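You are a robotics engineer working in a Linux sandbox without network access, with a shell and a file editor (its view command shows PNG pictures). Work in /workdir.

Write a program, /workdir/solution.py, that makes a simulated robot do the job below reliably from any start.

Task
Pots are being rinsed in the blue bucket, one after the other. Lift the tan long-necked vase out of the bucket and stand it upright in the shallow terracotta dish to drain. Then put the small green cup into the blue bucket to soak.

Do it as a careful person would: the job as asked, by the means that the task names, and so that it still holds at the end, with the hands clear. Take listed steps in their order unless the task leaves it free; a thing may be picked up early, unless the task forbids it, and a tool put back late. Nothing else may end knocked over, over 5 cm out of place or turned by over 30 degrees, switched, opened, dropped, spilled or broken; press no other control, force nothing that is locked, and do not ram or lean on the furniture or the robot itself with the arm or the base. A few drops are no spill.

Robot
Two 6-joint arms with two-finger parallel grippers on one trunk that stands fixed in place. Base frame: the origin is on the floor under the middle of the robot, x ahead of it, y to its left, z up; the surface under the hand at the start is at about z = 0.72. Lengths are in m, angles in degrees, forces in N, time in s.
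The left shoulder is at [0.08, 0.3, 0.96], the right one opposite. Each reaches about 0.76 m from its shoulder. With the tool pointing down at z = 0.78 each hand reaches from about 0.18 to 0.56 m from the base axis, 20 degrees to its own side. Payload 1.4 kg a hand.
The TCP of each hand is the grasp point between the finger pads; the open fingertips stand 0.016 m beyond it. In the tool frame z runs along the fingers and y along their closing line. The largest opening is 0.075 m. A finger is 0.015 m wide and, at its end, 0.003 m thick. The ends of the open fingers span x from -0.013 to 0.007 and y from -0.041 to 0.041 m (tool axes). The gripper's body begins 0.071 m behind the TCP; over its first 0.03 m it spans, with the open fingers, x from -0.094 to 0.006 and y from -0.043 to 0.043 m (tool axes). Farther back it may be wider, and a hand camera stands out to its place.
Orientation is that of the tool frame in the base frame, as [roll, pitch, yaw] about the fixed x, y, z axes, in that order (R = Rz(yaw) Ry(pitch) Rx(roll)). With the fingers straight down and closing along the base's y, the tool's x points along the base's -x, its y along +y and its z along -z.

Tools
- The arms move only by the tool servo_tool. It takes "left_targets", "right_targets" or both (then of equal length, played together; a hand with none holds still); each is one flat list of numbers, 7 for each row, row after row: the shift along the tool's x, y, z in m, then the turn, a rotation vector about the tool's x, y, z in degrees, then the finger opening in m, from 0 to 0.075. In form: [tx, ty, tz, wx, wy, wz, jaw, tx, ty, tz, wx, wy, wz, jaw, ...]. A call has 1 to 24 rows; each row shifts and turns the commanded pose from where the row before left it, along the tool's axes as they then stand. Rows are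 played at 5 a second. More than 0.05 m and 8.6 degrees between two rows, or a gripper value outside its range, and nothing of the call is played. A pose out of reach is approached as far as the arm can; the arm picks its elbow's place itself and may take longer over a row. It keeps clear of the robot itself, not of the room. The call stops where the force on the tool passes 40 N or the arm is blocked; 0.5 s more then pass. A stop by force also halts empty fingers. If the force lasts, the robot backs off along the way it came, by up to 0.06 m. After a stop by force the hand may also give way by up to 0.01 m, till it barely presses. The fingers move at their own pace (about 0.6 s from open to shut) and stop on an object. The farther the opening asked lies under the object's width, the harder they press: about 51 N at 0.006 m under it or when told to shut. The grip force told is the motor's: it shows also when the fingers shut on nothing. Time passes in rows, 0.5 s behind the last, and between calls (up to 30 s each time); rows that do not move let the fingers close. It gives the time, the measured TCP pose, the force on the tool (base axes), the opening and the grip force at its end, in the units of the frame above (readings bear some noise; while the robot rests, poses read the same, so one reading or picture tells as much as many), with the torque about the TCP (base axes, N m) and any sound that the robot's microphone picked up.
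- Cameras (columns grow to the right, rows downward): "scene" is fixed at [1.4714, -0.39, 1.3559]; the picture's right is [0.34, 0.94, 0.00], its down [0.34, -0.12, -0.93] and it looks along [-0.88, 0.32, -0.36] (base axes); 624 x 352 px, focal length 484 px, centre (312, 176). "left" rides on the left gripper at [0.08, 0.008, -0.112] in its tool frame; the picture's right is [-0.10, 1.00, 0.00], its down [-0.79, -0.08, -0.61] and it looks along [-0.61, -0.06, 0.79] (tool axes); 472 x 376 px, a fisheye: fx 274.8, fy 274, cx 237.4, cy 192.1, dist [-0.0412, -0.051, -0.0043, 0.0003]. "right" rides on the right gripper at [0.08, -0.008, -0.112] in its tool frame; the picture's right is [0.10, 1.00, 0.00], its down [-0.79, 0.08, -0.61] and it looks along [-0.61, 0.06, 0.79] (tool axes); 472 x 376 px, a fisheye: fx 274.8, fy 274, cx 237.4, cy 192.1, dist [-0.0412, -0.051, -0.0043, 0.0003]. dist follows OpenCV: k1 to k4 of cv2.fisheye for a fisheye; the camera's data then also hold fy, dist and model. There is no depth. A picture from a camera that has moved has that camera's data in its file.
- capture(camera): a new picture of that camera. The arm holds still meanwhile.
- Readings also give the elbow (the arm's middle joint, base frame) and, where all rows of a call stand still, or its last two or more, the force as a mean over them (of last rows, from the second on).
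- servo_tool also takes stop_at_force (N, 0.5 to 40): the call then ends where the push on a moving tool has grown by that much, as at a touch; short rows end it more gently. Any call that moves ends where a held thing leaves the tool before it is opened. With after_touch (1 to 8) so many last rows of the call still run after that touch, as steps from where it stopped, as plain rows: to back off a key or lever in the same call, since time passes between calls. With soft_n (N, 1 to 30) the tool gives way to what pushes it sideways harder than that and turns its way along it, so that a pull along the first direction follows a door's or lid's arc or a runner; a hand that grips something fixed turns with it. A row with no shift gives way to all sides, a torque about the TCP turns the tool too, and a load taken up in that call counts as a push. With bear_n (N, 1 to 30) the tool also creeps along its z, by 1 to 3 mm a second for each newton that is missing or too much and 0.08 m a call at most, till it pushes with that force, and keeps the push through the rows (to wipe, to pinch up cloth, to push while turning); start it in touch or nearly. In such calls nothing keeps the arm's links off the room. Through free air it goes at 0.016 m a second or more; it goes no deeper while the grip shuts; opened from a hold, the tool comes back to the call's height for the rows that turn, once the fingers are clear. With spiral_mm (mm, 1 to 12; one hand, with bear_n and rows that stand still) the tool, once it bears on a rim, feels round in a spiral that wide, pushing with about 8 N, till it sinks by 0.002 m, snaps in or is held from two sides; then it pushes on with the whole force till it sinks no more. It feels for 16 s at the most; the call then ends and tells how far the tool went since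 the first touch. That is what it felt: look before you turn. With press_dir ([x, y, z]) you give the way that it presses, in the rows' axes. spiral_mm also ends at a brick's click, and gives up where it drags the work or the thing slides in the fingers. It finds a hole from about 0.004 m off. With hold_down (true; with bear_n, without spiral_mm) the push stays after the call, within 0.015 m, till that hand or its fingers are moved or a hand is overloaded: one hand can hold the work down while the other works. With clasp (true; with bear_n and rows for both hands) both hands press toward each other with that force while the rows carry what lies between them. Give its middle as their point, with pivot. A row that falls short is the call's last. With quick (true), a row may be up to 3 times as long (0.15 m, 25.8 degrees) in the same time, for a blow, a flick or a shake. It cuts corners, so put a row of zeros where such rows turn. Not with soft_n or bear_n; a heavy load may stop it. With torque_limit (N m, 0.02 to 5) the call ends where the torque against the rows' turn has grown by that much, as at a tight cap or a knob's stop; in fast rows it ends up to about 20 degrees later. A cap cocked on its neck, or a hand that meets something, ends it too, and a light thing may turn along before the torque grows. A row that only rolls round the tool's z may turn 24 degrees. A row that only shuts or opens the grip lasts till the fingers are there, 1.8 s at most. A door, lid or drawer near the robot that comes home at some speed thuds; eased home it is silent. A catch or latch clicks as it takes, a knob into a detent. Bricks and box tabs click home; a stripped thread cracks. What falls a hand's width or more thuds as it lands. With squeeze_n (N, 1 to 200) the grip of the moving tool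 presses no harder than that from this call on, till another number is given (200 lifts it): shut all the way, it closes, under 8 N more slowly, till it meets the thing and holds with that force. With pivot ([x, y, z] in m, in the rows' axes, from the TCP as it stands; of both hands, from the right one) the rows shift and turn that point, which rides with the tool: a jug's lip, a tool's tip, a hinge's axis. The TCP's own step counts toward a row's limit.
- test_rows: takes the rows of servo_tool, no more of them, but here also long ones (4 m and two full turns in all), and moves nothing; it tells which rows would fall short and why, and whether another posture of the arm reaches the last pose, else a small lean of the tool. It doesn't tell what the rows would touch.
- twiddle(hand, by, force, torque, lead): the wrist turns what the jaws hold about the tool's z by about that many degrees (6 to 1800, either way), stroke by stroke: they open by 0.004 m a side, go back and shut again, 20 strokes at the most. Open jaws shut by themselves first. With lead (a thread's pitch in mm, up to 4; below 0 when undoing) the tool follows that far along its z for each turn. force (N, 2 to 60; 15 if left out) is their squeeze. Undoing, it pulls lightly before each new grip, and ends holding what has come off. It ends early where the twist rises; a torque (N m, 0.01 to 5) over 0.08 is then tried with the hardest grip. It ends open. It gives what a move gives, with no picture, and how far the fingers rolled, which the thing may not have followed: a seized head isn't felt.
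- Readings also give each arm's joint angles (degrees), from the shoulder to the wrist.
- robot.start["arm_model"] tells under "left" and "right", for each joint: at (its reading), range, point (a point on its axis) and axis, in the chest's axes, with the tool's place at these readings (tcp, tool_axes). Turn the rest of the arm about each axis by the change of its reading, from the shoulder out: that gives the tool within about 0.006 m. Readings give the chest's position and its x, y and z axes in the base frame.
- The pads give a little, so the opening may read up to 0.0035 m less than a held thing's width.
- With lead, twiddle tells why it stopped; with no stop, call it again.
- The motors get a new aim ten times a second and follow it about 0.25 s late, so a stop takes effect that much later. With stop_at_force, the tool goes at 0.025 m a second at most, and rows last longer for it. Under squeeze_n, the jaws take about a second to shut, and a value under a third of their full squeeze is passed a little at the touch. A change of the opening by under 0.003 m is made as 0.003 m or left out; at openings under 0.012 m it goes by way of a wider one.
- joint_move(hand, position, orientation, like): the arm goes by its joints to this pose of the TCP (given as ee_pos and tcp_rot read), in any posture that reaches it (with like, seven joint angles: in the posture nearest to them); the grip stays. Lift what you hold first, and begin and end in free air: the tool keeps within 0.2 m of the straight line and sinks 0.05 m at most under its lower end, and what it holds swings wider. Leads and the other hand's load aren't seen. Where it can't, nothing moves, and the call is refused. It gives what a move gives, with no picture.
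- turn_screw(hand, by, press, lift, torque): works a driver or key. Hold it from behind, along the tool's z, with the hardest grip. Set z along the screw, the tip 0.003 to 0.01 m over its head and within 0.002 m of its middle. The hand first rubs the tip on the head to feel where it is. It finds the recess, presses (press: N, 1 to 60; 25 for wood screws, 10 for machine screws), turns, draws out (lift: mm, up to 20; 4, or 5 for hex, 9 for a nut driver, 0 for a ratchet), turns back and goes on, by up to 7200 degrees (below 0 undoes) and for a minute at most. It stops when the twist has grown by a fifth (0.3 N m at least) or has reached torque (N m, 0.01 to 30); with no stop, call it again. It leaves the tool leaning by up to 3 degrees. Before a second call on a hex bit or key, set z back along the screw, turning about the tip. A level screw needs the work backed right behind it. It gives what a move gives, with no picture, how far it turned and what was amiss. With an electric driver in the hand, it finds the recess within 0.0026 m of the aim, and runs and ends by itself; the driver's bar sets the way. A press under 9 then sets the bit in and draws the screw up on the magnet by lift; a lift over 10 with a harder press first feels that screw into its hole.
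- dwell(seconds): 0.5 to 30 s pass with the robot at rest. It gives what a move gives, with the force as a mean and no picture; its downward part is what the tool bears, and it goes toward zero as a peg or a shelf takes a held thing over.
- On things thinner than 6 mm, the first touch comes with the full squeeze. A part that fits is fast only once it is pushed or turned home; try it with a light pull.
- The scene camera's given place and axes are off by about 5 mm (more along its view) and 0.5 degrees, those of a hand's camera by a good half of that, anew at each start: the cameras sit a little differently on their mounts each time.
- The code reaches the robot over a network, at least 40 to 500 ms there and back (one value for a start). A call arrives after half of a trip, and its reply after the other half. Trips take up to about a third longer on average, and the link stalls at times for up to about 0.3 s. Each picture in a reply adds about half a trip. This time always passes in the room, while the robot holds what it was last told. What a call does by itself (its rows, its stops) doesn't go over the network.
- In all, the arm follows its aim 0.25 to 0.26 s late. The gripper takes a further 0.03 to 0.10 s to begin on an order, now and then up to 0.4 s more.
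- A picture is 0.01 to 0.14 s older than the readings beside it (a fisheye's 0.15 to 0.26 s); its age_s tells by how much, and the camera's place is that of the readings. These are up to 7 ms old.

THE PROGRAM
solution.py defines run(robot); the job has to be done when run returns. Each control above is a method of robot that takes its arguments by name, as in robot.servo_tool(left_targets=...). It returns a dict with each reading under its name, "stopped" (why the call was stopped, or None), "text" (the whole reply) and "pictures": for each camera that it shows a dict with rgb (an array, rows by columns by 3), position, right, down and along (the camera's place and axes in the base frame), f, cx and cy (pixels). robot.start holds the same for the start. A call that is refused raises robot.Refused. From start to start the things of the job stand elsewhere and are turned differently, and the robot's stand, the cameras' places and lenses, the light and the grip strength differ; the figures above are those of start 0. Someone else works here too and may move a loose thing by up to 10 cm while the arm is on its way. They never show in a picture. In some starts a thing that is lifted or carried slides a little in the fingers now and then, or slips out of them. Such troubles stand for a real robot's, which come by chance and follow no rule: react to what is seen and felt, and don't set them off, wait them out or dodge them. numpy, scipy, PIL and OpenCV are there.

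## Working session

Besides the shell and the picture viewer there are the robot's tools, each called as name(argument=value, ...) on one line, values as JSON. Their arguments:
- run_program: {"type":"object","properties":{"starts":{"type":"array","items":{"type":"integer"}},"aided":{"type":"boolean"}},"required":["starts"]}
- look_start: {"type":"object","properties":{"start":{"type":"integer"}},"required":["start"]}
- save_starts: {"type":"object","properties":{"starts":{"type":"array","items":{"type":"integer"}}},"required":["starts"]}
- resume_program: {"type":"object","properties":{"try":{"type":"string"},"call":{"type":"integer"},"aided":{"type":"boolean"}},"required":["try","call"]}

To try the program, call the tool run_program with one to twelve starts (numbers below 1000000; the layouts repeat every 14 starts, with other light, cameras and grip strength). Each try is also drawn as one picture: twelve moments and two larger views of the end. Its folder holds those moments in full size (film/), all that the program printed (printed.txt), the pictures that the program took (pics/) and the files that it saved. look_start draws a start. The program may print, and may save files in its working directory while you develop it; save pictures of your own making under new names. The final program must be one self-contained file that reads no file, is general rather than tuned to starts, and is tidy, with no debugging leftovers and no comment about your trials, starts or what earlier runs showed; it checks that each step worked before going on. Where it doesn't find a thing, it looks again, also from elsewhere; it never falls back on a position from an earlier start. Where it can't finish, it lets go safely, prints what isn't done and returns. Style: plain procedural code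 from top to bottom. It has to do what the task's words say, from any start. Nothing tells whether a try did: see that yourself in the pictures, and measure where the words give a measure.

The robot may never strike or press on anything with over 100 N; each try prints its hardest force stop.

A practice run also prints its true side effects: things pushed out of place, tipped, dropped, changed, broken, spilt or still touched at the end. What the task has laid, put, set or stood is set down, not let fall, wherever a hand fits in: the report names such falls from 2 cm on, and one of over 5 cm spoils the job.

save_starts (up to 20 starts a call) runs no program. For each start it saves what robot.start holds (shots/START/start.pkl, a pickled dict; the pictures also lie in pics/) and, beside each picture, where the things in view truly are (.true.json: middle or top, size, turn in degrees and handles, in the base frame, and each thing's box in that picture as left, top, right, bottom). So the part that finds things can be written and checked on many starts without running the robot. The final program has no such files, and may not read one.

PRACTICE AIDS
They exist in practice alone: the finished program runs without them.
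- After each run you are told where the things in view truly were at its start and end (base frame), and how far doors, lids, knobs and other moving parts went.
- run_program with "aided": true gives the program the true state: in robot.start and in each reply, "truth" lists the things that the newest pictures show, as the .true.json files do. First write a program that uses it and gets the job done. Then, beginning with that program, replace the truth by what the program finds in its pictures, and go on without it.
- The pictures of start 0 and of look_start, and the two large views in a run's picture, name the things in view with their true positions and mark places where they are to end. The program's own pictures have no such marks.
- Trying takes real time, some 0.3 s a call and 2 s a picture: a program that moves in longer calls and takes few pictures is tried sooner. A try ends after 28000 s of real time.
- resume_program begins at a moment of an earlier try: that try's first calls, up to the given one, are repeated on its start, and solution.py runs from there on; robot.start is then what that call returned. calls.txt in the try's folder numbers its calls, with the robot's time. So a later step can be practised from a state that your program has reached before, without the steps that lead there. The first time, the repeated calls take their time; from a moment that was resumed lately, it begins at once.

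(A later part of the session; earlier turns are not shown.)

```bash
cd /workdir && cat dev/wrap.py && ls . dev runs shots shots/0 runs/006_start0 && nproc
```

```text
# ======== development logging (not part of the final program) ========
import pickle as _pk, sys as _sys, traceback as _tb
_LOG=[]; _OUT=[]; _CUR={'pic':None,'T':{}}
_N={'long-necked vase':'vase','small slop tub':'tub','terracotta dish':'dish','green cup':'cup'}
def _chain():
    f=_sys._getframe(2); n=[]
    while f and f.f_code.co_name!='run':
        if not f.f_code.co_name.startswith(('_','<')) and f.f_code.co_name not in ('play','command','move'): n.append(f.f_code.co_name)
        f=f.f_back
    return '/'.join(n[::-1])
def _tr(r):
    s=''
    for t in r.get('truth') or []:
        n=_N.get(t['name'])
        if n:
            v=(tuple(t['centre']),t['tilt'],t['foot_top_z'][0])
            if _CUR['T'].get(n)!=v: s+=' %s(%.3f %.3f z%.3f t%d)'%(n,*v[0][:2],v[2],v[1])
            _CUR['T'][n]=v
    return s
class _Proxy:
    def __init__(s,r): s.r=r; s.start=r.start; s.Refused=r.Refused; s.n=0; _OUT.append('start'+_tr(r.start))
    def servo_tool(s,**k):
        r=s.r.servo_tool(**k); s.n+=1
        h='left' if 'left_targets' in k else 'right'
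        arm=_sys._getframe(1).f_locals.get('arm')
        p=np.array(r[h+'_ee_pos']); b=(arm['aim'][0]-p)*1000 if arm else p*0
        ex=[l for l in r['text'].split('\n') if ':' not in l or not l.startswith(('left','right','t:','chest'))]
        _OUT.append('%3d %5.1f %-44s %s %.3f %.3f %.3f lag %3.0f %3.0f %3.0f o%.4f Fz%.0f%s%s%s'%(s.n,r['t'],_chain(),h[0],*p,*b,r[h+'_opening'],r[h+'_wrist_force'][2],_tr(r),' STOP '+str(r['stopped']) if r['stopped'] else '',' TEXT '+str(ex) if ex else ''))
        return r
    def capture(s,**k):
        r=s.r.capture(**k); s.n+=1; _CUR['n']=s.n; _CUR['cam']=k['camera']
        _OUT.append('%3d       %-44s capture %s%s'%(s.n,_chain(),k['camera'],_tr(r)))
        return r
    def __getattr__(s,a):
        def f(**k):
            r=getattr(s.r,a)(**k); s.n+=1; _OUT.append('%3d %s %s'%(s.n,a,r['text'][:300] if a=='test_rows' else '')); return r
        return f
def _name(thing):
    return next((k for k,v in globals().items() if v is thing and k.isupper()),'?')
def _wrap(fn):
    def g(pic,thing,*a,**k):
        top=not _CUR.get('in'); _CUR['in']=True
        try: r=fn(pic,thing,*a,**k)
        finally:
            if top: _CUR['in']=False
        if top:
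            n=_name(thing); t=_CUR['T'].get({'BUCKET':'tub','NECK':'vase','BELLY':'vase'}.get(n,n.lower()))
            H=thing['outline'][-1][1]
            if r: _OUT.append('            %s %s: %s err %s ax %s e%.2f f%.2f d%.1f'%(fn.__name__,n,r['foot'].round(3),((r['foot']+r['axis']*H/2-t[0])*1000).round() if t else '',np.degrees(r['axis'][:2]).round(1),r['edge'],r['fill'],r['doubt']*1000))
            else: _OUT.append('            %s %s: NONE'%(fn.__name__,n))
            _LOG.append(dict(n=_CUR.get('n'),cam=_CUR.get('cam'),fn=fn.__name__,thing=n,args=(a,k),res=r,truth=dict(_CUR['T']),chain=_chain(),
                pic={x:(y.astype(np.uint8) if x in('rgb','usable') else y) for x,y in pic.items() if x!='chroma'},white=_CUR.get('white')))
        return r
    return g
fit=_wrap(fit); find=_wrap(find)
_prep=prepare
def prepare(raw,white):
    _CUR['white']=white
    return _prep(raw,white)
_run=run
def run(robot):
    try: _run(_Proxy(robot))
    except Exception:
        _OUT.append(_tb.format_exc()); print(_tb.format_exc()[-600:])
    open('trace.txt','w').write('\n'.join(_OUT)+'\n'); _pk.dump(_LOG,open('log.pkl','wb'))
.:
dev
pics
runs
shots
solution.py
start0

dev:
base.py
cam.py
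col.py
dbg.py
e1.py
e2.py
e3.py
kin.py
main.py
sheet.py
sheet_a.png
sheet_b.png
t1.py
t2.py
t3.py
t4.py
vis.py
wrap.py
z.png
z2.png

runs:
002_start2
003_start2
004_start2
005_start2
006_start0

runs/006_start0:
calls.txt
film
film.png
log.pkl
pics
printed.txt
solution.py
trace.txt

shots:
0
1
10
11
12
13
14
15
16
17
18
19
2
3
4
5
6
7
8
9

shots/0:
pics
start.pkl
2
```

run_program(starts=[1,3,4,5,6,7], aided=true)

```text
start 1: the program ran to its end; ended at 130 s after 105 calls; force stops 0; side effects: none; picture: runs/007_start1/film.png
truly, at the start (base frame, m): long-necked vase middle [0.45, -0.001, 0.829], turned -90.0 degrees; terracotta dish middle [0.416, 0.343, 0.74], turned -22.0 degrees; green cup middle [0.641, -0.112, 0.751], turned -72.0 degrees; small slop tub middle [0.45, 0.001, 0.795], turned -90.0 degrees; wooden rib middle [0.433, -0.418, 0.723], turned -90.0 degrees; wooden modeling stick middle [0.595, -0.409, 0.724], turned -85.0 degrees; rubber kidney rib middle [0.629, -0.251, 0.723], turned -110.0 degrees; water pail middle [0.678, 0.358, 0.907], turned -90.0 degrees; banding wheel head middle [0.73, -0.439, 0.796], turned to -0.0 degrees (shut 0.0, open 360.0); throwing sponge middle [0.63, -0.04, 0.732]; wheel speed knob middle [0.672, 0.565, 0.836], turned to 0.0 degrees (shut 0.0, open 200.0); banding wheel middle [0.73, -0.439, 0.749], turned -90.0 degrees; small porcelain lump middle [0.75, 0.101, 0.75]; wheel direction switch middle [0.653, 0.647, 0.828], turned to 14.0 degrees (shut 14.0, open -14.0)
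truly, at the end (base frame, m): long-necked vase middle [0.398, 0.353, 0.831], turned -41.0 degrees; terracotta dish middle [0.416, 0.343, 0.74], turned -22.0 degrees; small slop tub middle [0.448, 0.001, 0.795], turned -89.0 degrees; wooden rib middle [0.433, -0.418, 0.723], turned -90.0 degrees; water pail middle [0.678, 0.358, 0.907], turned -90.0 degrees; wooden modeling stick middle [0.595, -0.409, 0.724], turned -85.0 degrees
truly, parts that move: banding wheel head turns from 0 (shut) to 360 (open) degrees: -0 at the start, -0 to -0 on the way, -0 at the end; wheel speed knob turns from 0 (shut) to 200 (open) degrees: 0 at the start, 0 to 0 on the way, 0 at the end; wheel direction switch turns from 14 (shut) to -14 (open) degrees: 14 at the start, 14 to 14 on the way, 14 at the end

start 3: the program ran to its end; ended at 160 s after 120 calls; force stops 0; side effects: none; picture: runs/007_start3/film.png
truly, at the start (base frame, m): long-necked vase middle [0.55, 0.07, 0.829], turned -90.0 degrees; terracotta dish middle [0.606, 0.384, 0.74], turned 15.0 degrees; green cup middle [0.651, -0.124, 0.751], turned 56.0 degrees; small slop tub middle [0.55, 0.072, 0.795], turned -90.0 degrees; wooden rib middle [0.533, -0.347, 0.723], turned -90.0 degrees; wooden modeling stick middle [0.695, -0.338, 0.724], turned -85.0 degrees; rubber kidney rib middle [0.729, -0.18, 0.723], turned -110.0 degrees; water pail middle [0.778, 0.408, 0.907], turned -90.0 degrees; banding wheel head middle [0.83, -0.368, 0.796], turned to -0.0 degrees (shut 0.0, open 360.0)
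truly, at the end (base frame, m): long-necked vase middle [0.585, 0.397, 0.831], turned -55.0 degrees; terracotta dish middle [0.606, 0.384, 0.74], turned 15.0 degrees; small slop tub middle [0.55, 0.072, 0.795], turned -90.0 degrees; wooden rib middle [0.533, -0.347, 0.723], turned -90.0 degrees
truly, parts that move: banding wheel head turns from 0 (shut) to 360 (open) degrees: -0 at the start, -0 to -0 on the way, -0 at the end; wheel speed knob turns from 0 (shut) to 200 (open) degrees: 0 at the start, 0 to 0 on the way, 0 at the end

start 4: the program ran to its end; ended at 159 s after 121 calls; force stops 0; side effects: none; picture: runs/007_start4/film.png
truly, at the start (base frame, m): long-necked vase middle [0.55, 0.01, 0.829], turned -90.0 degrees; terracotta dish middle [0.491, 0.226, 0.74], turned -75.0 degrees; green cup middle [0.689, -0.122, 0.751], turned 138.0 degrees; small slop tub middle [0.55, 0.012, 0.795], turned -90.0 degrees; wooden rib middle [0.533, -0.407, 0.723], turned -90.0 degrees; wooden modeling stick middle [0.695, -0.398, 0.724], turned -85.0 degrees; rubber kidney rib middle [0.729, -0.24, 0.723], turned -110.0 degrees; water pail middle [0.778, 0.358, 0.907], turned -90.0 degrees; throwing sponge middle [0.73, -0.04, 0.732]
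truly, at the end (base frame, m): long-necked vase middle [0.476, 0.228, 0.831], turned -68.0 degrees; terracotta dish middle [0.491, 0.226, 0.74], turned -75.0 degrees; small slop tub middle [0.548, 0.019, 0.795], turned -90.0 degrees; wooden rib middle [0.533, -0.407, 0.723], turned -90.0 degrees
truly, parts that move: banding wheel head turns from 0 (shut) to 360 (open) degrees: -0 at the start, -0 to -0 on the way, -0 at the end

start 5: the program ran to its end; ended at 134 s after 106 calls; force stops 0; side effects: none; picture: runs/007_start5/film.png
truly, at the start (base frame, m): long-necked vase middle [0.433, -0.082, 0.829], turned -90.0 degrees; terracotta dish middle [0.481, 0.129, 0.74], turned 19.0 degrees; green cup middle [0.603, -0.163, 0.751], turned -121.0 degrees; small slop tub middle [0.433, -0.08, 0.795], turned -90.0 degrees; wooden rib middle [0.416, -0.499, 0.723], turned -90.0 degrees; rubber kidney rib middle [0.612, -0.332, 0.723], turned -110.0 degrees; wooden modeling stick middle [0.578, -0.49, 0.724], turned -85.0 degrees; water pail middle [0.728, 0.308, 0.907], turned -90.0 degrees; throwing sponge middle [0.68, -0.09, 0.732]; banding wheel head middle [0.713, -0.52, 0.796], turned to -0.0 degrees (shut 0.0, open 360.0); wheel speed knob middle [0.722, 0.515, 0.836], turned to 0.0 degrees (shut 0.0, open 200.0); banding wheel middle [0.713, -0.52, 0.749], turned -90.0 degrees; wheel direction switch middle [0.703, 0.597, 0.828], turned to 14.0 degrees (shut 14.0, open -14.0)
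truly, at the end (base frame, m): long-necked vase middle [0.472, 0.113, 0.831], turned -69.0 degrees; terracotta dish middle [0.481, 0.129, 0.74], turned 19.0 degrees; small slop tub middle [0.433, -0.077, 0.795], turned -92.0 degrees; wooden rib middle [0.416, -0.499, 0.723], turned -90.0 degrees; wooden modeling stick middle [0.578, -0.49, 0.724], turned -85.0 degrees; rubber kidney rib middle [0.612, -0.332, 0.723], turned -110.0 degrees; water pail middle [0.728, 0.308, 0.907], turned -90.0 degrees
truly, parts that move: banding wheel head turns from 0 (shut) to 360 (open) degrees: -0 at the start, -0 to -0 on the way, -0 at the end; wheel speed knob turns from 0 (shut) to 200 (open) degrees: 0 at the start, 0 to 0 on the way, 0 at the end; wheel direction switch turns from 14 (shut) to -14 (open) degrees: 14 at the start, 14 to 14 on the way, 14 at the end

start 6: the program ran to its end; ended at 164 s after 114 calls; force stops 0; side effects: none; picture: runs/007_start6/film.png
truly, at the start (base frame, m): long-necked vase middle [0.5, 0.01, 0.829], turned -90.0 degrees; terracotta dish middle [0.475, 0.401, 0.74], turned -107.0 degrees; green cup middle [0.604, -0.227, 0.751], turned 82.0 degrees; small slop tub middle [0.5, 0.012, 0.795], turned -90.0 degrees; wooden rib middle [0.483, -0.407, 0.723], turned -90.0 degrees; wooden modeling stick middle [0.645, -0.398, 0.724], turned -85.0 degrees; rubber kidney rib middle [0.679, -0.24, 0.723], turned -110.0 degrees; water pail middle [0.728, 0.358, 0.907], turned -90.0 degrees; banding wheel head middle [0.78, -0.428, 0.796], turned to -0.0 degrees (shut 0.0, open 360.0); throwing sponge middle [0.68, -0.04, 0.732]; wheel speed knob middle [0.722, 0.565, 0.836], turned to 0.0 degrees (shut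 0.0, open 200.0); banding wheel middle [0.78, -0.428, 0.749], turned -90.0 degrees
truly, at the end (base frame, m): long-necked vase middle [0.465, 0.408, 0.831], turned -36.0 degrees; terracotta dish middle [0.475, 0.401, 0.74], turned -107.0 degrees; small slop tub middle [0.504, 0.013, 0.795], turned -90.0 degrees; wooden rib middle [0.483, -0.407, 0.723], turned -90.0 degrees; water pail middle [0.728, 0.358, 0.907], turned -90.0 degrees
truly, parts that move: banding wheel head turns from 0 (shut) to 360 (open) degrees: -0 at the start, -0 to -0 on the way, -0 at the end; wheel speed knob turns from 0 (shut) to 200 (open) degrees: 0 at the start, 0 to 0 on the way, 0 at the end; wheel direction switch turns from 14 (shut) to -14 (open) degrees: 14 at the start, 14 to 14 on the way, 14 at the end; mister trigger turns from 0 (shut) to 20 (open) degrees: -0 at the start, -0 to -0 on the way, -0 at the end

start 7: the program ran to its end; ended at 136 s after 100 calls; force stops 0; side effects: none; picture: runs/007_start7/film.png
truly, at the start (base frame, m): long-necked vase middle [0.384, 0.018, 0.829], turned -90.0 degrees; terracotta dish middle [0.414, 0.227, 0.74], turned -80.0 degrees; green cup middle [0.563, -0.106, 0.751], turned 11.0 degrees; small slop tub middle [0.384, 0.02, 0.795], turned -90.0 degrees; wooden rib middle [0.367, -0.399, 0.723], turned -90.0 degrees; wooden modeling stick middle [0.529, -0.39, 0.724], turned -85.0 degrees; rubber kidney rib middle [0.563, -0.232, 0.723], turned -110.0 degrees; water pail middle [0.678, 0.408, 0.907], turned -90.0 degrees; banding wheel head middle [0.664, -0.42, 0.796], turned to -0.0 degrees (shut 0.0, open 360.0); banding wheel middle [0.664, -0.42, 0.749], turned -90.0 degrees;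 throwing sponge middle [0.63, 0.01, 0.732]; small porcelain lump middle [0.75, 0.151, 0.75]; wheel speed knob middle [0.672, 0.615, 0.836], turned to 0.0 degrees (shut 0.0, open 200.0); mister trigger middle [0.765, -0.517, 0.865], turned to -0.0 degrees (shut 0.0, open 20.0)
truly, at the end (base frame, m): long-necked vase middle [0.4, 0.226, 0.831], turned -61.0 degrees; terracotta dish middle [0.414, 0.227, 0.74], turned -80.0 degrees; small slop tub middle [0.388, 0.021, 0.795], turned -91.0 degrees; wooden rib middle [0.367, -0.399, 0.723], turned -90.0 degrees; wooden modeling stick middle [0.529, -0.39, 0.724], turned -85.0 degrees; water pail middle [0.678, 0.408, 0.907], turned -90.0 degrees; rubber kidney rib middle [0.563, -0.232, 0.723], turned -110.0 degrees; banding wheel head middle [0.664, -0.42, 0.796], turned to -0.0 degrees (shut 0.0, open 360.0)
truly, parts that move: banding wheel head turns from 0 (shut) to 360 (open) degrees: -0 at the start, -0 to -0 on the way, -0 at the end; wheel speed knob turns from 0 (shut) to 200 (open) degrees: 0 at the start, 0 to 0 on the way, 0 at the end; mister trigger turns from 0 (shut) to 20 (open) degrees: -0 at the start, -0 to -0 on the way, -0 at the end
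```

```bash
cd /workdir && for s in 1 3; do echo == $s; sed 's/  */ /g' runs/007_start$s/trace.txt | cut -c1-150; done
```

```text
== 1
start vase(0.450 -0.001 z0.722 t2) dish(0.416 0.343 z0.720 t0) cup(0.641 -0.112 z0.720 t0) tub(0.450 0.001 z0.720 t0)
 1 scene_picture capture scene
 find BUCKET: [ 0.46 -0.001 0.721] err [10. -2. 1.] ax [-0. -0.] e0.79 f0.86 d3.5
 find DISH: [0.41 0.348 0.72 ] err [-6. 5. -0.] ax [-0. 0.] e0.66 f1.00 d4.8
 2 2.3 grasp_vase/set_jaw l 0.397 0.300 0.885 lag 0 -0 0 o0.0751 Fz1
 3 3.9 grasp_vase/approach/travel/rise_to l 0.396 0.301 0.973 lag 1 -1 6 o0.0751 Fz-3
 4 7.0 grasp_vase/approach/travel/settle l 0.383 0.055 0.984 lag 2 -0 0 o0.0751 Fz1
 5 8.0 grasp_vase/approach/travel/settle l 0.387 0.054 0.981 lag 3 -2 -1 o0.0751 Fz0
 6 grasp_vase/approach/look/hand_picture capture left
 find BUCKET: [ 0.441 -0.002 0.716] err [-6. 1. -5.] ax [2.2 2.8] e0.83 f0.65 d2.7
 find NECK: [0.454 0.01 0.721] err [ 4. 8. -4.] ax [-0.5 -1.4] e0.95 f0.99 d4.8
 7 10.7 grasp_vase/approach/settle l 0.417 0.033 0.914 lag -0 1 -4 o0.0751 Fz3
 8 11.7 grasp_vase/approach/settle l 0.413 0.036 0.909 lag -0 1 -2 o0.0751 Fz2
 9 12.7 grasp_vase/approach/settle l 0.412 0.036 0.908 lag 1 1 1 o0.0751 Fz-1
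 10 13.6 grasp_vase/approach/settle l 0.412 0.035 0.909 lag 1 1 3 o0.0751 Fz-1
 11 14.6 grasp_vase/approach/settle l 0.413 0.036 0.909 lag 2 1 6 o0.0751 Fz-2
 12 15.5 grasp_vase/approach/settle l 0.413 0.036 0.912 lag 2 0 5 o0.0751 Fz-1
 13 grasp_vase/approach/look/hand_picture capture left
 find BUCKET: [0.453 0.008 0.716] err [ 3. 6. -4.] ax [ 0. -0.5] e0.77 f0.85 d1.4
 find NECK: [0.454 0.003 0.719] err [ 4. 4. -6.] ax [-0.3 -0.1] e0.99 f1.00 d3.9
 14 17.7 grasp_vase/approach/settle l 0.452 0.006 0.894 lag 3 -3 1 o0.0751 Fz1
 15 18.7 grasp_vase/approach/settle l 0.453 0.002 0.889 lag 3 -2 1 o0.0751 Fz1
 16 grasp_vase/approach/look/hand_picture capture left
 find BUCKET: [0.449 0.003 0.717] err [ 0. 2. -3.] ax [0.9 0. ] e0.67 f0.88 d0.9
 find NECK: [ 0.455 -0.001 0.72 ] err [ 3. -0. -5.] ax [-1. -0.1] e0.99 f1.00 d2.0
 17 21.0 grasp_vase/set_jaw l 0.455 0.001 0.890 lag 2 -1 0 o0.0355 Fz2 vase(0.454 0.002 z0.723 t2)
 18 scene_picture capture scene
 find BUCKET: [ 0.461 -0.002 0.721] err [11. -3. 1.] ax [-0. -0.] e0.79 f0.85 d3.6
 19 22.6 stand_vase/lift_vase l 0.455 0.002 0.890 lag 2 -2 8 o0.0355 Fz-3 vase(0.453 0.003 z0.722 t3)
 20 23.5 stand_vase/lift_vase l 0.453 0.003 0.892 lag 4 -3 14 o0.0355 Fz-3 vase(0.451 0.005 z0.722 t4)
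 21 24.5 stand_vase/lift_vase l 0.454 0.001 0.897 lag 4 -3 17 o0.0355 Fz-4 vase(0.453 0.003 z0.727 t3)
 22 25.4 stand_vase/lift_vase l 0.452 0.003 0.900 lag 6 -4 22 o0.0355 Fz-3 vase(0.450 0.004 z0.730 t3)
 23 26.4 stand_vase/lift_vase l 0.451 0.004 0.903 lag 10 -6 27 o0.0355 Fz-6 vase(0.449 0.005 z0.733 t4)
 24 27.8 stand_vase/lift_vase l 0.450 0.004 0.917 lag 14 -9 39 o0.0355 Fz-8 vase(0.448 0.006 z0.745 t4) tub(0.449 0.002 z0.720 t0)
 25 29.1 stand_vase/lift_vase l 0.452 0.004 0.936 lag 16 -11 45 o0.0355 Fz-6 vase(0.449 0.005 z0.765 t4)
 26 30.5 stand_vase/lift_vase l 0.456 0.001 0.961 lag 14 -10 45 o0.0355 Fz-6 vase(0.454 0.001 z0.791 t3)
 27 31.8 stand_vase/lift_vase l 0.456 0.001 0.986 lag 12 -9 46 o0.0355 Fz-6 vase(0.455 0.000 z0.816 t3)
 28 33.2 stand_vase/lift_vase l 0.457 0.000 1.010 lag 10 -8 46 o0.0355 Fz-8 vase(0.455 -0.001 z0.841 t3)
 29 34.6 stand_vase/lift_vase l 0.454 -0.001 1.035 lag 10 -6 46 o0.0355 Fz-6 vase(0.453 -0.002 z0.865 t3)
 30 35.9 stand_vase/lift_vase l 0.456 0.001 1.059 lag 9 -5 47 o0.0355 Fz-7 vase(0.453 -0.002 z0.889 t3)
 31 36.9 stand_vase/lift_vase l 0.456 0.001 1.068 lag 8 -5 47 o0.0355 Fz-6 vase(0.453 -0.001 z0.897 t3)
 32 42.2 stand_vase/settle l 0.404 0.334 1.085 lag 6 22 29 o0.0355 Fz-1 vase(0.402 0.333 z0.919 t2)
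 33 43.8 stand_vase/settle l 0.400 0.354 1.083 lag 9 2 30 o0.0355 Fz-5 vase(0.398 0.354 z0.917 t2)
 34 45.0 stand_vase/settle l 0.399 0.353 1.068 lag 12 2 30 o0.0355 Fz-2 vase(0.396 0.353 z0.901 t3)
 35 stand_vase/scene_picture capture scene
 find DISH: [0.41 0.348 0.72 ] err [-6. 5. 0.] ax [-0. 0.] e0.63 f1.00 d4.8
 36 46.1 stand_vase/settle l 0.400 0.353 1.067 lag 13 2 30 o0.0355 Fz-2 vase(0.397 0.353 z0.901 t3)
 37 stand_vase/scene_picture capture scene
 find DISH: [0.41 0.348 0.72 ] err [-6. 5. 0.] ax [-0. 0.] e0.66 f1.00 d4.8
 38 49.1 stand_vase/settle l 0.399 0.352 0.954 lag 15 2 26 o0.0355 Fz-2 vase(0.396 0.352 z0.788 t2)
 39 stand_vase/scene_picture capture scene
 find DISH: [0.407 0.349 0.72 ] err [-9. 6. 0.] ax [-0. 0.] e0.72 f1.00 d4.9
 40 50.3 stand_vase/settle l 0.397 0.353 0.949 lag 15 3 27 o0.0352 Fz-0 vase(0.394 0.353 z0.782 t2)
 41 stand_vase/scene_picture capture scene
 find DISH: [0.406 0.349 0.72 ] err [-10. 6. -0.] ax [-0. 0.] e0.72 f1.00 d4.8
 42 52.1 stand_vase/settle l 0.396 0.354 0.911 lag 17 3 26 o0.0352 Fz-1 vase(0.392 0.353 z0.744 t2)
 43 53.1 stand_vase/lower_until_borne l 0.398 0.354 0.906 lag 16 3 26 o0.0352 Fz-1 vase(0.395 0.354 z0.740 t2)
 44 54.1 stand_vase/lower_until_borne l 0.396 0.354 0.900 lag 17 3 26 o0.0352 Fz-0 vase(0.393 0.354 z0.734 t2)
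 45 55.0 stand_vase/lower_until_borne l 0.397 0.354 0.896 lag 17 3 26 o0.0352 Fz-0 vase(0.394 0.353 z0.730 t2)
 46 56.0 stand_vase/lower_until_borne l 0.399 0.354 0.892 lag 15 3 25 o0.0352 Fz-1 vase(0.396 0.354 z0.726 t2)
 47 57.0 stand_vase/lower_until_borne l 0.400 0.354 0.891 lag 13 2 20 o0.0352 Fz-0 vase(0.398 0.354 z0.726 t1)
 48 57.9 stand_vase/lower_until_borne l 0.400 0.354 0.891 lag 10 2 16 o0.0352 Fz-0 vase(0.398 0.354 z0.727 t1)
 49 58.9 stand_vase/lower_until_borne l 0.401 0.354 0.890 lag 7 2 11 o0.0352 Fz1 vase(0.399 0.354 z0.727 t1)
 50 59.9 stand_vase/lower_until_borne l 0.400 0.354 0.890 lag 4 1 6 o0.0352 Fz0
 51 60.8 stand_vase/lower_until_borne l 0.401 0.355 0.890 lag 0 0 1 o0.0352 Fz2 vase(0.399 0.354 z0.726 t1)
 52 61.8 stand_vase/lower_until_borne l 0.401 0.354 0.890 lag -3 -0 -4 o0.0352 Fz0 vase(0.400 0.354 z0.727 t1)
 53 62.7 stand_vase/lower_until_borne l 0.401 0.355 0.890 lag -7 -1 -9 o0.0352 Fz2
 54 64.3 stand_vase/set_jaw l 0.398 0.355 0.886 lag -5 -1 -5 o0.0751 Fz2 vase(0.398 0.353 z0.727 t0)
 55 66.7 stand_vase l 0.353 0.347 0.966 lag 1 0 5 o0.0751 Fz-2
 56 67.6 park/rise_to l 0.354 0.347 0.990 lag -0 1 5 o0.0751 Fz-3
 57 69.6 park l 0.300 0.370 1.024 lag 1 3 1 o0.0751 Fz-2
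 58 scene_picture capture scene
 find CUP: [ 0.65 -0.113 0.72 ] err [ 9. -1. -0.] ax [0. 0.] e0.92 f0.98 d3.1
 find BUCKET: [ 0.46 -0.001 0.721] err [11. -3. 1.] ax [-0. -0.] e0.85 f0.97 d3.5
 59 72.0 grasp_cup/set_jaw r 0.398 -0.302 0.884 lag 0 0 0 o0.0751 Fz-1
 60 72.9 grasp_cup/approach/travel/rise_to r 0.395 -0.302 0.892 lag 3 -0 6 o0.0751 Fz-2
 61 75.7 grasp_cup/approach/travel/settle r 0.568 -0.133 0.907 lag 2 2 -3 o0.0751 Fz-1
 62 76.7 grasp_cup/approach/travel/settle r 0.573 -0.132 0.896 lag 1 3 -2 o0.0751 Fz-1
 63 grasp_cup/approach/look/hand_picture capture right
 find CUP: [ 0.632 -0.108 0.729] err [-8. 3. 9.] ax [ 0.6 -2. ] e1.00 f1.00 d3.1
 64 79.1 grasp_cup/approach/settle r 0.619 -0.115 0.833 lag -2 -1 -8 o0.0751 Fz1
 65 80.0 grasp_cup/approach/settle r 0.615 -0.119 0.824 lag -0 -1 -5 o0.0751 Fz1
 66 81.0 grasp_cup/approach/settle r 0.615 -0.119 0.824 lag 1 -1 -2 o0.0751 Fz1
 67 82.0 grasp_cup/approach/settle r 0.615 -0.119 0.824 lag 2 -1 1 o0.0751 Fz-1
 68 82.9 grasp_cup/approach/settle r 0.615 -0.119 0.824 lag 2 -1 3 o0.0751 Fz-2
 69 83.9 grasp_cup/approach/settle r 0.615 -0.119 0.824 lag 3 -1 6 o0.0751 Fz-1
 70 grasp_cup/approach/look/hand_picture capture right
 find CUP: [ 0.634 -0.113 0.727] err [-7. -2. 7.] ax [ 0.5 -1.1] e0.96 f1.00 d1.3
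 71 85.6 grasp_cup/approach/settle r 0.632 -0.116 0.796 lag 2 -1 -5 o0.0751 Fz0
 72 86.6 grasp_cup/approach/settle r 0.635 -0.117 0.788 lag -1 -0 -8 o0.0751 Fz-0
 73 87.6 grasp_cup/approach/settle r 0.631 -0.116 0.786 lag -2 -0 -9 o0.0751 Fz2
 74 grasp_cup/approach/look/hand_picture capture right
 find CUP: [ 0.635 -0.113 0.726] err [-6. -1. 6.] ax [0.3 0. ] e0.83 f1.00 d1.0
 75 89.7 grasp_cup/set_jaw r 0.631 -0.116 0.785 lag -2 -1 -8 o0.0492 Fz0
 76 91.3 sink_cup r 0.622 -0.119 0.788 lag 8 3 19 o0.0492 Fz-4 cup(0.629 -0.115 z0.720 t3)
 77 94.1 sink_cup/settle r 0.596 -0.127 0.970 lag 4 2 19 o0.0492 Fz-2 cup(0.605 -0.122 z0.903 t1)
 78 97.0 sink_cup/settle r 0.417 -0.023 0.970 lag 1 4 10 o0.0492 Fz-2 cup(0.427 -0.017 z0.905 t0)
 79 98.0 sink_cup/settle r 0.414 -0.023 0.961 lag 3 4 10 o0.0492 Fz0 cup(0.424 -0.016 z0.896 t1)
 80 sink_cup/hand_picture capture right
 fit CUP: [ 0.418 -0.017 0.899] err [-7. -1. 2.] ax [-1.1 0.7] e0.80 f0.98 d1.1
 find BUCKET: [ 0.44 -0.003 0.726] err [-8. -4. 6.] ax [0.6 0.7] e0.82 f0.85 d2.4
 81 99.7 sink_cup/settle r 0.457 0.007 0.956 lag 3 4 5 o0.0492 Fz-2 cup(0.465 0.016 z0.892 t1)
 82 100.7 sink_cup/settle r 0.456 0.007 0.952 lag 4 4 4 o0.0492 Fz-3 cup(0.465 0.014 z0.886 t2)
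 83 sink_cup/hand_picture capture right
 fit CUP: [0.46 0.014 0.889] err [-6. 0. 2.] ax [-1.3 1.5] e0.85 f0.98 d1.1
 find BUCKET: [0.444 0.005 0.723] err [-5. 2. 3.] ax [-0.3 -0.9] e0.91 f0.86 d2.1
 84 102.7 sink_cup/settle r 0.459 0.009 0.894 lag 2 3 -1 o0.0485 Fz1 cup(0.468 0.017 z0.828 t1)
 85 103.6 sink_cup/settle r 0.457 0.009 0.885 lag 3 4 2 o0.0485 Fz-1 cup(0.466 0.016 z0.819 t1)
 86 104.6 sink_cup/settle r 0.457 0.010 0.887 lag 4 4 3 o0.0485 Fz-2 cup(0.465 0.018 z0.822 t1)
 87 sink_cup/hand_picture capture right
 fit CUP: [0.46 0.015 0.826] err [-5. -2. 4.] ax [-0. 1.1] e0.76 f0.99 d1.3
 find BUCKET: [ 0.442 -0. 0.725] err [-7. -3. 5.] ax [-0.2 -0.1] e0.76 f0.92 d1.3
 88 106.5 sink_cup/settle r 0.456 0.009 0.864 lag 4 2 0 o0.0485 Fz0 cup(0.465 0.017 z0.799 t0)
 89 107.4 sink_cup/settle r 0.456 0.007 0.861 lag 4 1 0 o0.0485 Fz-0 cup(0.465 0.016 z0.796 t0)
 90 108.8 sink_cup/settle r 0.456 0.007 0.837 lag 4 1 -1 o0.0485 Fz1 cup(0.464 0.016 z0.772 t0)
 91 110.2 sink_cup/settle r 0.457 0.008 0.816 lag 3 0 -1 o0.0485 Fz1 cup(0.465 0.016 z0.750 t0)
 92 111.3 sink_cup/settle r 0.458 0.008 0.803 lag 2 -1 -2 o0.0485 Fz2 cup(0.466 0.016 z0.738 t0)
 93 112.3 sink_cup r 0.457 0.007 0.798 lag 1 -0 -1 o0.0485 Fz1 cup(0.465 0.015 z0.733 t0)
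 94 113.2 sink_cup r 0.457 0.007 0.796 lag 1 0 -3 o0.0485 Fz1 cup(0.466 0.015 z0.731 t0)
 95 114.2 sink_cup r 0.456 0.007 0.792 lag 1 1 -3 o0.0485 Fz2 cup(0.465 0.015 z0.727 t0)
 96 115.2 sink_cup r 0.456 0.006 0.789 lag 2 1 -4 o0.0485 Fz1 cup(0.464 0.015 z0.724 t0)
 97 116.1 sink_cup r 0.457 0.008 0.789 lag 1 0 -7 o0.0485 Fz3 cup(0.466 0.016 z0.724 t0)
 98 117.5 sink_cup/set_jaw r 0.458 0.009 0.788 lag -1 -1 -7 o0.0548 Fz1 cup(0.467 0.016 z0.724 t0) tub(0.450 0.002 z0.720 t0)
 99 118.5 sink_cup r 0.456 0.007 0.787 lag -0 -1 5 o0.0548 Fz-2
100 119.6 sink_cup r 0.451 0.003 0.810 lag 5 3 6 o0.0548 Fz-2 cup(0.466 0.016 z0.724 t0) tub(0.448 0.001 z0.720 t0)
101 120.8 sink_cup r 0.457 0.007 0.829 lag 4 3 8 o0.0548 Fz-2
102 122.4 sink_cup r 0.459 0.010 0.870 lag 1 0 9 o0.0548 Fz-2
103 124.5 sink_cup r 0.455 0.006 0.961 lag 2 2 10 o0.0548 Fz-2
104 125.7 park/rise_to r 0.456 0.005 0.991 lag 2 2 9 o0.0548 Fz-3
105 129.7 park r 0.304 -0.373 1.029 lag -2 1 0 o0.0548 Fz-1
== 3
start vase(0.550 0.070 z0.722 t2) dish(0.606 0.384 z0.720 t0) cup(0.651 -0.124 z0.720 t0) tub(0.550 0.072 z0.720 t0)
 1 scene_picture capture scene
 find BUCKET: [0.549 0.071 0.721] err [-1. -1. 1.] ax [ 0. -0.] e0.84 f0.83 d4.1
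 find DISH: [0.583 0.396 0.72 ] err [-23. 12. -0.] ax [-0. 0.] e0.41 f0.79 d5.5
 2 2.5 grasp_vase/set_jaw l 0.398 0.297 0.885 lag -0 0 -0 o0.0750 Fz0
 3 4.1 grasp_vase/approach/travel/rise_to l 0.397 0.298 0.975 lag 1 -1 5 o0.0750 Fz-1
 4 7.2 grasp_vase/approach/travel/settle l 0.465 0.111 0.981 lag -1 -1 3 o0.0750 Fz1
 5 grasp_vase/approach/look/hand_picture capture left
 find BUCKET: [0.549 0.065 0.724] err [-1. -5. 4.] ax [0. 1.8] e0.79 f0.74 d2.3
 find NECK: [0.548 0.075 0.729] err [-2. 2. 4.] ax [-0.4 -1.9] e0.81 f0.99 d5.3
 6 10.1 grasp_vase/approach/settle l 0.502 0.091 0.927 lag -2 -1 -6 o0.0750 Fz2
 7 11.2 grasp_vase/approach/settle l 0.501 0.090 0.919 lag -0 -0 -6 o0.0750 Fz3
 8 grasp_vase/approach/look/hand_picture capture left
 find BUCKET: [0.55 0.074 0.723] err [-1. 2. 3.] ax [-1.4 -0.4] e0.79 f0.87 d1.4
 find NECK: [0.547 0.072 0.726] err [-3. 1. 1.] ax [-0. -1.] e0.99 f0.99 d4.1
 9 13.6 grasp_vase/approach/settle l 0.544 0.071 0.892 lag 2 -2 -2 o0.0750 Fz1
 10 14.7 grasp_vase/approach/settle l 0.547 0.070 0.895 lag 2 -2 -1 o0.0750 Fz0
 11 grasp_vase/approach/look/hand_picture capture left
 find BUCKET: [ 0.606 -0.04 0.714] err [ 56. -110. -6.] ax [-0.2 1.6] e0.50 f0.96 d15.8
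 find NECK: [0.548 0.068 0.725] err [-4. -3. 0.] ax [-1.2 -0.5] e0.75 f1.00 d2.4
 12 17.2 grasp_vase/set_jaw l 0.548 0.070 0.896 lag 1 -2 -2 o0.0363 Fz-0 vase(0.551 0.072 z0.723 t2)
 13 scene_picture capture scene
 find BUCKET: [0.548 0.071 0.721] err [-2. -1. 1.] ax [-0. 0.] e0.83 f0.83 d4.1
 14 19.0 stand_vase/lift_vase l 0.548 0.070 0.897 lag 1 -2 5 o0.0363 Fz-1 vase(0.551 0.073 z0.723 t2)
 15 20.0 stand_vase/lift_vase l 0.548 0.070 0.899 lag 1 -2 11 o0.0363 Fz-4 vase(0.551 0.073 z0.724 t3)
 16 21.1 stand_vase/lift_vase l 0.546 0.071 0.902 lag 4 -2 16 o0.0361 Fz-2 vase(0.548 0.074 z0.726 t3)
 17 22.1 stand_vase/lift_vase l 0.546 0.072 0.904 lag 6 -3 22 o0.0361 Fz-4 vase(0.548 0.074 z0.728 t3)
 18 23.2 stand_vase/lift_vase l 0.545 0.071 0.906 lag 8 -4 28 o0.0361 Fz-4 vase(0.547 0.074 z0.730 t3)
 19 24.3 stand_vase/lift_vase l 0.545 0.072 0.908 lag 11 -5 34 o0.0361 Fz-5 vase(0.546 0.075 z0.732 t3)
 20 25.7 stand_vase/lift_vase l 0.546 0.072 0.923 lag 13 -7 44 o0.0361 Fz-8 vase(0.546 0.075 z0.745 t4)
 21 27.2 stand_vase/lift_vase l 0.545 0.072 0.943 lag 15 -8 50 o0.0361 Fz-7 vase(0.546 0.075 z0.766 t3)
 22 28.7 stand_vase/lift_vase l 0.548 0.070 0.969 lag 14 -7 49 o0.0361 Fz-8 vase(0.551 0.072 z0.793 t2)
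 23 30.1 stand_vase/lift_vase l 0.551 0.070 0.993 lag 11 -6 51 o0.0361 Fz-7 vase(0.553 0.071 z0.817 t2)
 24 31.6 stand_vase/lift_vase l 0.550 0.070 1.016 lag 10 -5 52 o0.0361 Fz-6 vase(0.552 0.071 z0.840 t2)
 25 33.0 stand_vase/lift_vase l 0.551 0.070 1.041 lag 7 -5 52 o0.0361 Fz-7 vase(0.553 0.071 z0.865 t2)
 26 34.5 stand_vase/lift_vase l 0.550 0.070 1.067 lag 5 -4 52 o0.0361 Fz-6 vase(0.552 0.071 z0.891 t2)
 27 35.6 stand_vase/lift_vase l 0.549 0.070 1.072 lag 5 -4 52 o0.0361 Fz-6 vase(0.552 0.072 z0.896 t2)
 28 41.0 stand_vase/settle l 0.575 0.393 1.086 lag 11 5 39 o0.0361 Fz-7 vase(0.579 0.391 z0.913 t1)
 29 42.1 stand_vase/settle l 0.575 0.394 1.087 lag 11 4 38 o0.0361 Fz-7 vase(0.579 0.392 z0.914 t1)
 30 43.4 stand_vase/settle l 0.580 0.398 1.071 lag 13 4 39 o0.0361 Fz-4 vase(0.582 0.396 z0.896 t2)
 31 stand_vase/scene_picture capture scene
 find DISH: [0.581 0.396 0.72 ] err [-25. 12. 0.] ax [-0. 0.] e0.40 f0.79 d5.5
 32 45.0 stand_vase/settle l 0.581 0.399 1.073 lag 10 4 39 o0.0361 Fz-4 vase(0.584 0.397 z0.898 t2)
 33 stand_vase/scene_picture capture scene
 find DISH: [0.582 0.396 0.72 ] err [-24. 12. 0.] ax [-0. 0.] e0.40 f0.79 d5.6
 34 48.2 stand_vase/settle l 0.576 0.399 0.963 lag 14 3 32 o0.0361 Fz-3 vase(0.579 0.397 z0.789 t1)
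 35 49.3 stand_vase/settle l 0.578 0.398 0.950 lag 17 3 37 o0.0361 Fz-3 vase(0.580 0.397 z0.775 t2)
 36 50.3 stand_vase/settle l 0.579 0.398 0.952 lag 18 3 41 o0.0361 Fz-5 vase(0.581 0.397 z0.777 t2)
 37 stand_vase/scene_picture capture scene
 find DISH: [0.582 0.396 0.72 ] err [-24. 12. 0.] ax [-0. 0.] e0.46 f0.77 d5.6
 38 51.8 stand_vase/settle l 0.579 0.398 0.954 lag 18 3 43 o0.0361 Fz-4 vase(0.582 0.397 z0.779 t2)
 39 stand_vase/scene_picture capture scene
 find DISH: [0.581 0.397 0.72 ] err [-25. 13. 0.] ax [-0. 0.] e0.45 f0.77 d5.6
 40 54.0 stand_vase/settle l 0.580 0.399 0.925 lag 17 3 33 o0.0361 Fz-3 vase(0.584 0.397 z0.751 t2)
 41 55.2 stand_vase/settle l 0.581 0.399 0.918 lag 15 3 30 o0.0361 Fz-3 vase(0.584 0.397 z0.744 t1)
 42 56.3 stand_vase/lower_until_borne l 0.580 0.399 0.915 lag 14 4 29 o0.0361 Fz-3 vase(0.583 0.397 z0.741 t2)
 43 57.4 stand_vase/lower_until_borne l 0.578 0.399 0.909 lag 14 4 29 o0.0361 Fz-2 vase(0.581 0.397 z0.735 t2)
 44 58.4 stand_vase/lower_until_borne l 0.578 0.399 0.903 lag 15 4 30 o0.0361 Fz-2 vase(0.581 0.397 z0.729 t2)
 45 59.5 stand_vase/lower_until_borne l 0.579 0.399 0.900 lag 14 4 28 o0.0361 Fz-2 vase(0.583 0.397 z0.726 t1)
 46 60.6 stand_vase/lower_until_borne l 0.579 0.399 0.899 lag 14 4 24 o0.0361 Fz-1 vase(0.583 0.398 z0.726 t1)
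 47 61.6 stand_vase/lower_until_borne l 0.581 0.400 0.899 lag 12 3 19 o0.0361 Fz-1 vase(0.585 0.398 z0.726 t1)
 48 62.7 stand_vase/lower_until_borne l 0.581 0.400 0.899 lag 10 2 14 o0.0361 Fz0
 49 63.8 stand_vase/lower_until_borne l 0.581 0.400 0.899 lag 8 2 9 o0.0361 Fz-0
 50 64.8 stand_vase/lower_until_borne l 0.581 0.400 0.898 lag 6 1 4 o0.0361 Fz2
 51 65.9 stand_vase/lower_until_borne l 0.581 0.399 0.898 lag 4 1 -1 o0.0361 Fz2
 52 67.0 stand_vase/lower_until_borne l 0.581 0.400 0.898 lag 1 0 -5 o0.0361 Fz3 vase(0.586 0.398 z0.726 t1)
 53 69.7 stand_vase/set_jaw l 0.581 0.400 0.898 lag 1 0 -6 o0.0750 Fz0 vase(0.585 0.397 z0.727 t0)
 54 72.1 stand_vase l 0.542 0.392 0.974 lag 1 0 9 o0.0750 Fz-3
 55 73.2 park/rise_to l 0.542 0.392 0.992 lag 1 1 7 o0.0750 Fz-2
 56 76.0 park l 0.306 0.374 1.026 lag -4 -1 1 o0.0750 Fz3
 57 scene_picture capture scene
 find CUP: [ 0.645 -0.124 0.719] err [-6. 0. -1.] ax [0. 0.] e0.89 f0.95 d3.9
 find BUCKET: [0.548 0.071 0.721] err [-2. -1. 1.] ax [0. 0.] e0.90 f0.93 d4.1
 58 78.2 grasp_cup/set_jaw r 0.400 -0.301 0.885 lag -0 0 0 o0.0750 Fz-0
 59 79.2 grasp_cup/approach/travel/rise_to r 0.398 -0.301 0.892 lag 1 -0 5 o0.0750 Fz-2
 60 81.9 grasp_cup/approach/travel/settle r 0.570 -0.146 0.906 lag 0 2 -4 o0.0750 Fz-1
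 61 83.0 grasp_cup/approach/travel/settle r 0.571 -0.144 0.897 lag 1 3 -3 o0.0750 Fz-1
 62 grasp_cup/approach/look/hand_picture capture right
 find CUP: [ 0.661 -0.105 0.736] err [10. 18. 16.] ax [ 0.1 -0.7] e0.98 f1.00 d3.2
 63 85.8 grasp_cup/approach/settle r 0.646 -0.113 0.836 lag -1 3 -5 o0.0750 Fz0 cup(0.570 -0.085 z0.720 t0)
 64 86.8 grasp_cup/approach/settle r 0.644 -0.112 0.830 lag -2 1 -1 o0.0750 Fz-1
 65 87.9 grasp_cup/approach/settle r 0.643 -0.113 0.826 lag -1 1 6 o0.0750 Fz-1
 66 89.0 grasp_cup/approach/settle r 0.641 -0.113 0.829 lag 1 1 11 o0.0750 Fz-1
 67 90.2 grasp_cup/approach/settle r 0.643 -0.114 0.834 lag 2 2 11 o0.0750 Fz-1
 68 grasp_cup/approach/look/hand_picture capture right
 find CUP: NONE
 find CUP: [ 0.576 -0.083 0.731] err [ 6. 3. 11.] ax [-1.2 0.7] e0.95 f0.99 d1.8
 69 92.4 grasp_cup/approach/rise_to r 0.642 -0.112 0.925 lag 3 0 0 o0.0750 Fz-4
 70 94.7 grasp_cup/approach/travel/settle r 0.515 -0.110 0.911 lag -6 0 -1 o0.0750 Fz3
 71 95.8 grasp_cup/approach/travel/settle r 0.501 -0.112 0.904 lag -1 2 7 o0.0750 Fz0
 72 96.8 grasp_cup/approach/travel/settle r 0.504 -0.111 0.909 lag 1 3 9 o0.0750 Fz-1
 73 grasp_cup/approach/look/hand_picture capture right
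 find CUP: [ 0.575 -0.065 0.736] err [ 5. 19. 16.] ax [ 0.3 -1.5] e1.00 f1.00 d3.4
 74 99.7 grasp_cup/approach/settle r 0.560 -0.078 0.850 lag -2 2 -8 o0.0750 Fz2
 75 100.9 grasp_cup/approach/settle r 0.556 -0.078 0.829 lag -1 2 -3 o0.0750 Fz1
 76 102.0 grasp_cup/approach/settle r 0.558 -0.077 0.833 lag -0 2 -3 o0.0750 Fz0
 77 grasp_cup/approach/look/hand_picture capture right
 find CUP: [ 0.574 -0.074 0.734] err [ 3. 10. 14.] ax [-0.7 -0.3] e0.99 f1.00 d1.3
 78 104.0 grasp_cup/approach/settle r 0.566 -0.076 0.791 lag 3 2 -2 o0.0750 Fz1
 79 105.1 grasp_cup/approach/settle r 0.572 -0.074 0.795 lag -1 -1 -5 o0.0750 Fz2
 80 106.2 grasp_cup/approach/settle r 0.568 -0.076 0.789 lag 0 -2 -3 o0.0750 Fz1
 81 107.2 grasp_cup/approach/settle r 0.567 -0.076 0.789 lag 2 -2 -0 o0.0750 Fz0
 82 108.3 grasp_cup/approach/settle r 0.568 -0.076 0.790 lag 2 -2 1 o0.0750 Fz0
 83 grasp_cup/approach/look/hand_picture capture right
 find CUP: [ 0.573 -0.078 0.733] err [ 3. 7. 13.] ax [-0.8 -0.2] e0.91 f0.99 d0.9
 84 110.3 grasp_cup/set_jaw r 0.567 -0.078 0.791 lag 4 -1 1 o0.0486 Fz0 cup(0.567 -0.082 z0.720 t1)
 85 112.0 sink_cup r 0.561 -0.081 0.802 lag 10 2 20 o0.0486 Fz-4 cup(0.559 -0.086 z0.729 t3)
 86 114.6 sink_cup/settle r 0.535 -0.092 0.973 lag 3 0 17 o0.0486 Fz-3 cup(0.536 -0.097 z0.901 t1)
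 87 117.1 sink_cup/settle r 0.511 0.042 0.974 lag 3 5 4 o0.0486 Fz-4 cup(0.516 0.033 z0.901 t2)
 88 118.2 sink_cup/settle r 0.512 0.046 0.961 lag 2 4 5 o0.0486 Fz-4 cup(0.515 0.036 z0.888 t1)
 89 sink_cup/hand_picture capture right
 fit CUP: [0.514 0.049 0.902] err [-1. 13. 13.] ax [-0.1 1.3] e0.79 f0.99 d1.2
 find BUCKET: [0.545 0.084 0.736] err [-4. 13. 16.] ax [0.3 0.6] e0.87 f0.97 d1.6
 90 120.3 sink_cup/settle r 0.556 0.093 0.960 lag 5 7 7 o0.0486 Fz-4 cup(0.563 0.086 z0.879 t10)
 91 121.4 sink_cup/settle r 0.559 0.098 0.962 lag 5 5 7 o0.0486 Fz-3 cup(0.567 0.092 z0.881 t11)
 92 sink_cup/hand_picture capture right
 fit CUP: [0.567 0.104 0.907] err [-2. 12. 20.] ax [-4.7 -0.8] e0.79 f0.99 d1.2
 find BUCKET: [0.555 0.087 0.738] err [ 3. 14. 18.] ax [-1.6 -0.4] e0.89 f1.00 d1.7
 93 123.3 sink_cup/settle r 0.561 0.098 0.906 lag 6 2 3 o0.0486 Fz-2 cup(0.567 0.092 z0.826 t9)
 94 124.4 sink_cup/settle r 0.562 0.097 0.903 lag 6 0 3 o0.0486 Fz-1 cup(0.567 0.091 z0.823 t9)
 95 sink_cup/hand_picture capture right
 fit CUP: [0.568 0.102 0.847] err [-0. 11. 19.] ax [-2.2 -0.8] e0.90 f0.99 d1.2
 find BUCKET: [0.55 0.083 0.737] err [-1. 10. 17.] ax [-0.8 -1. ] e0.85 f0.99 d1.2
 96 126.1 sink_cup/settle r 0.559 0.089 0.887 lag 7 1 18 o0.0486 Fz-2 cup(0.563 0.083 z0.807 t7)
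 97 127.2 sink_cup/settle r 0.560 0.089 0.896 lag 7 1 25 o0.0486 Fz-2 cup(0.565 0.084 z0.816 t8)
 98 128.2 sink_cup/settle r 0.562 0.090 0.904 lag 7 1 22 o0.0486 Fz-2 cup(0.567 0.085 z0.823 t9)
 99 129.3 sink_cup/settle r 0.561 0.090 0.908 lag 7 1 17 o0.0486 Fz-2 cup(0.566 0.085 z0.826 t9)
100 130.4 sink_cup/settle r 0.561 0.090 0.908 lag 7 1 11 o0.0486 Fz-2 cup(0.566 0.085 z0.827 t9)
101 131.4 sink_cup/settle r 0.562 0.089 0.908 lag 6 2 5 o0.0486 Fz-3 cup(0.567 0.084 z0.828 t9)
102 sink_cup/hand_picture capture right
 fit CUP: [0.568 0.094 0.851] err [-0. 10. 18.] ax [-2.2 -0. ] e0.87 f0.99 d1.2
 find BUCKET: [0.548 0.08 0.737] err [-2. 8. 17.] ax [ 0. -0.] e0.87 f0.99 d1.2
103 134.0 sink_cup/settle r 0.563 0.091 0.869 lag 4 1 3 o0.0486 Fz-2 cup(0.565 0.083 z0.793 t5)
104 135.0 sink_cup/settle r 0.560 0.089 0.867 lag 5 1 4 o0.0486 Fz-1 cup(0.562 0.081 z0.791 t3)
105 136.5 sink_cup/settle r 0.560 0.090 0.842 lag 5 1 5 o0.0486 Fz0 cup(0.563 0.081 z0.766 t4)
106 137.8 sink_cup/settle r 0.560 0.090 0.828 lag 5 1 -0 o0.0486 Fz-0 cup(0.564 0.082 z0.753 t4)
107 138.8 sink_cup/settle r 0.560 0.089 0.820 lag 5 1 3 o0.0486 Fz-0 cup(0.563 0.081 z0.745 t4)
108 139.9 sink_cup/settle r 0.560 0.089 0.821 lag 5 1 5 o0.0486 Fz-0
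109 141.2 sink_cup/settle r 0.562 0.091 0.818 lag 3 0 -3 o0.0486 Fz1 cup(0.565 0.083 z0.742 t4)
110 142.2 sink_cup/settle r 0.561 0.090 0.807 lag 3 -0 -1 o0.0486 Fz-0 cup(0.564 0.082 z0.731 t4)
111 143.3 sink_cup/settle r 0.560 0.089 0.808 lag 4 0 1 o0.0486 Fz-1 cup(0.563 0.081 z0.733 t4)
112 144.5 sink_cup r 0.562 0.090 0.808 lag 2 -0 -2 o0.0486 Fz1 cup(0.565 0.082 z0.732 t4)
113 146.1 sink_cup/set_jaw r 0.564 0.092 0.808 lag 0 -2 -3 o0.0546 Fz0 cup(0.569 0.084 z0.724 t0)
114 147.2 sink_cup r 0.561 0.090 0.806 lag -0 -2 -3 o0.0546 Fz0
115 148.2 sink_cup r 0.558 0.088 0.805 lag 2 -1 10 o0.0546 Fz-2
116 149.7 sink_cup r 0.559 0.088 0.834 lag 3 0 13 o0.0546 Fz-2
117 151.4 sink_cup r 0.560 0.090 0.878 lag 3 -0 14 o0.0546 Fz-2
118 153.4 sink_cup r 0.563 0.091 0.984 lag 0 -2 -3 o0.0546 Fz-0
119 154.5 park/rise_to r 0.549 0.080 0.933 lag 14 9 54 o0.0546 Fz-13
120 160.0 park r 0.313 -0.381 1.069 lag 2 3 5 o0.0546 Fz1
```

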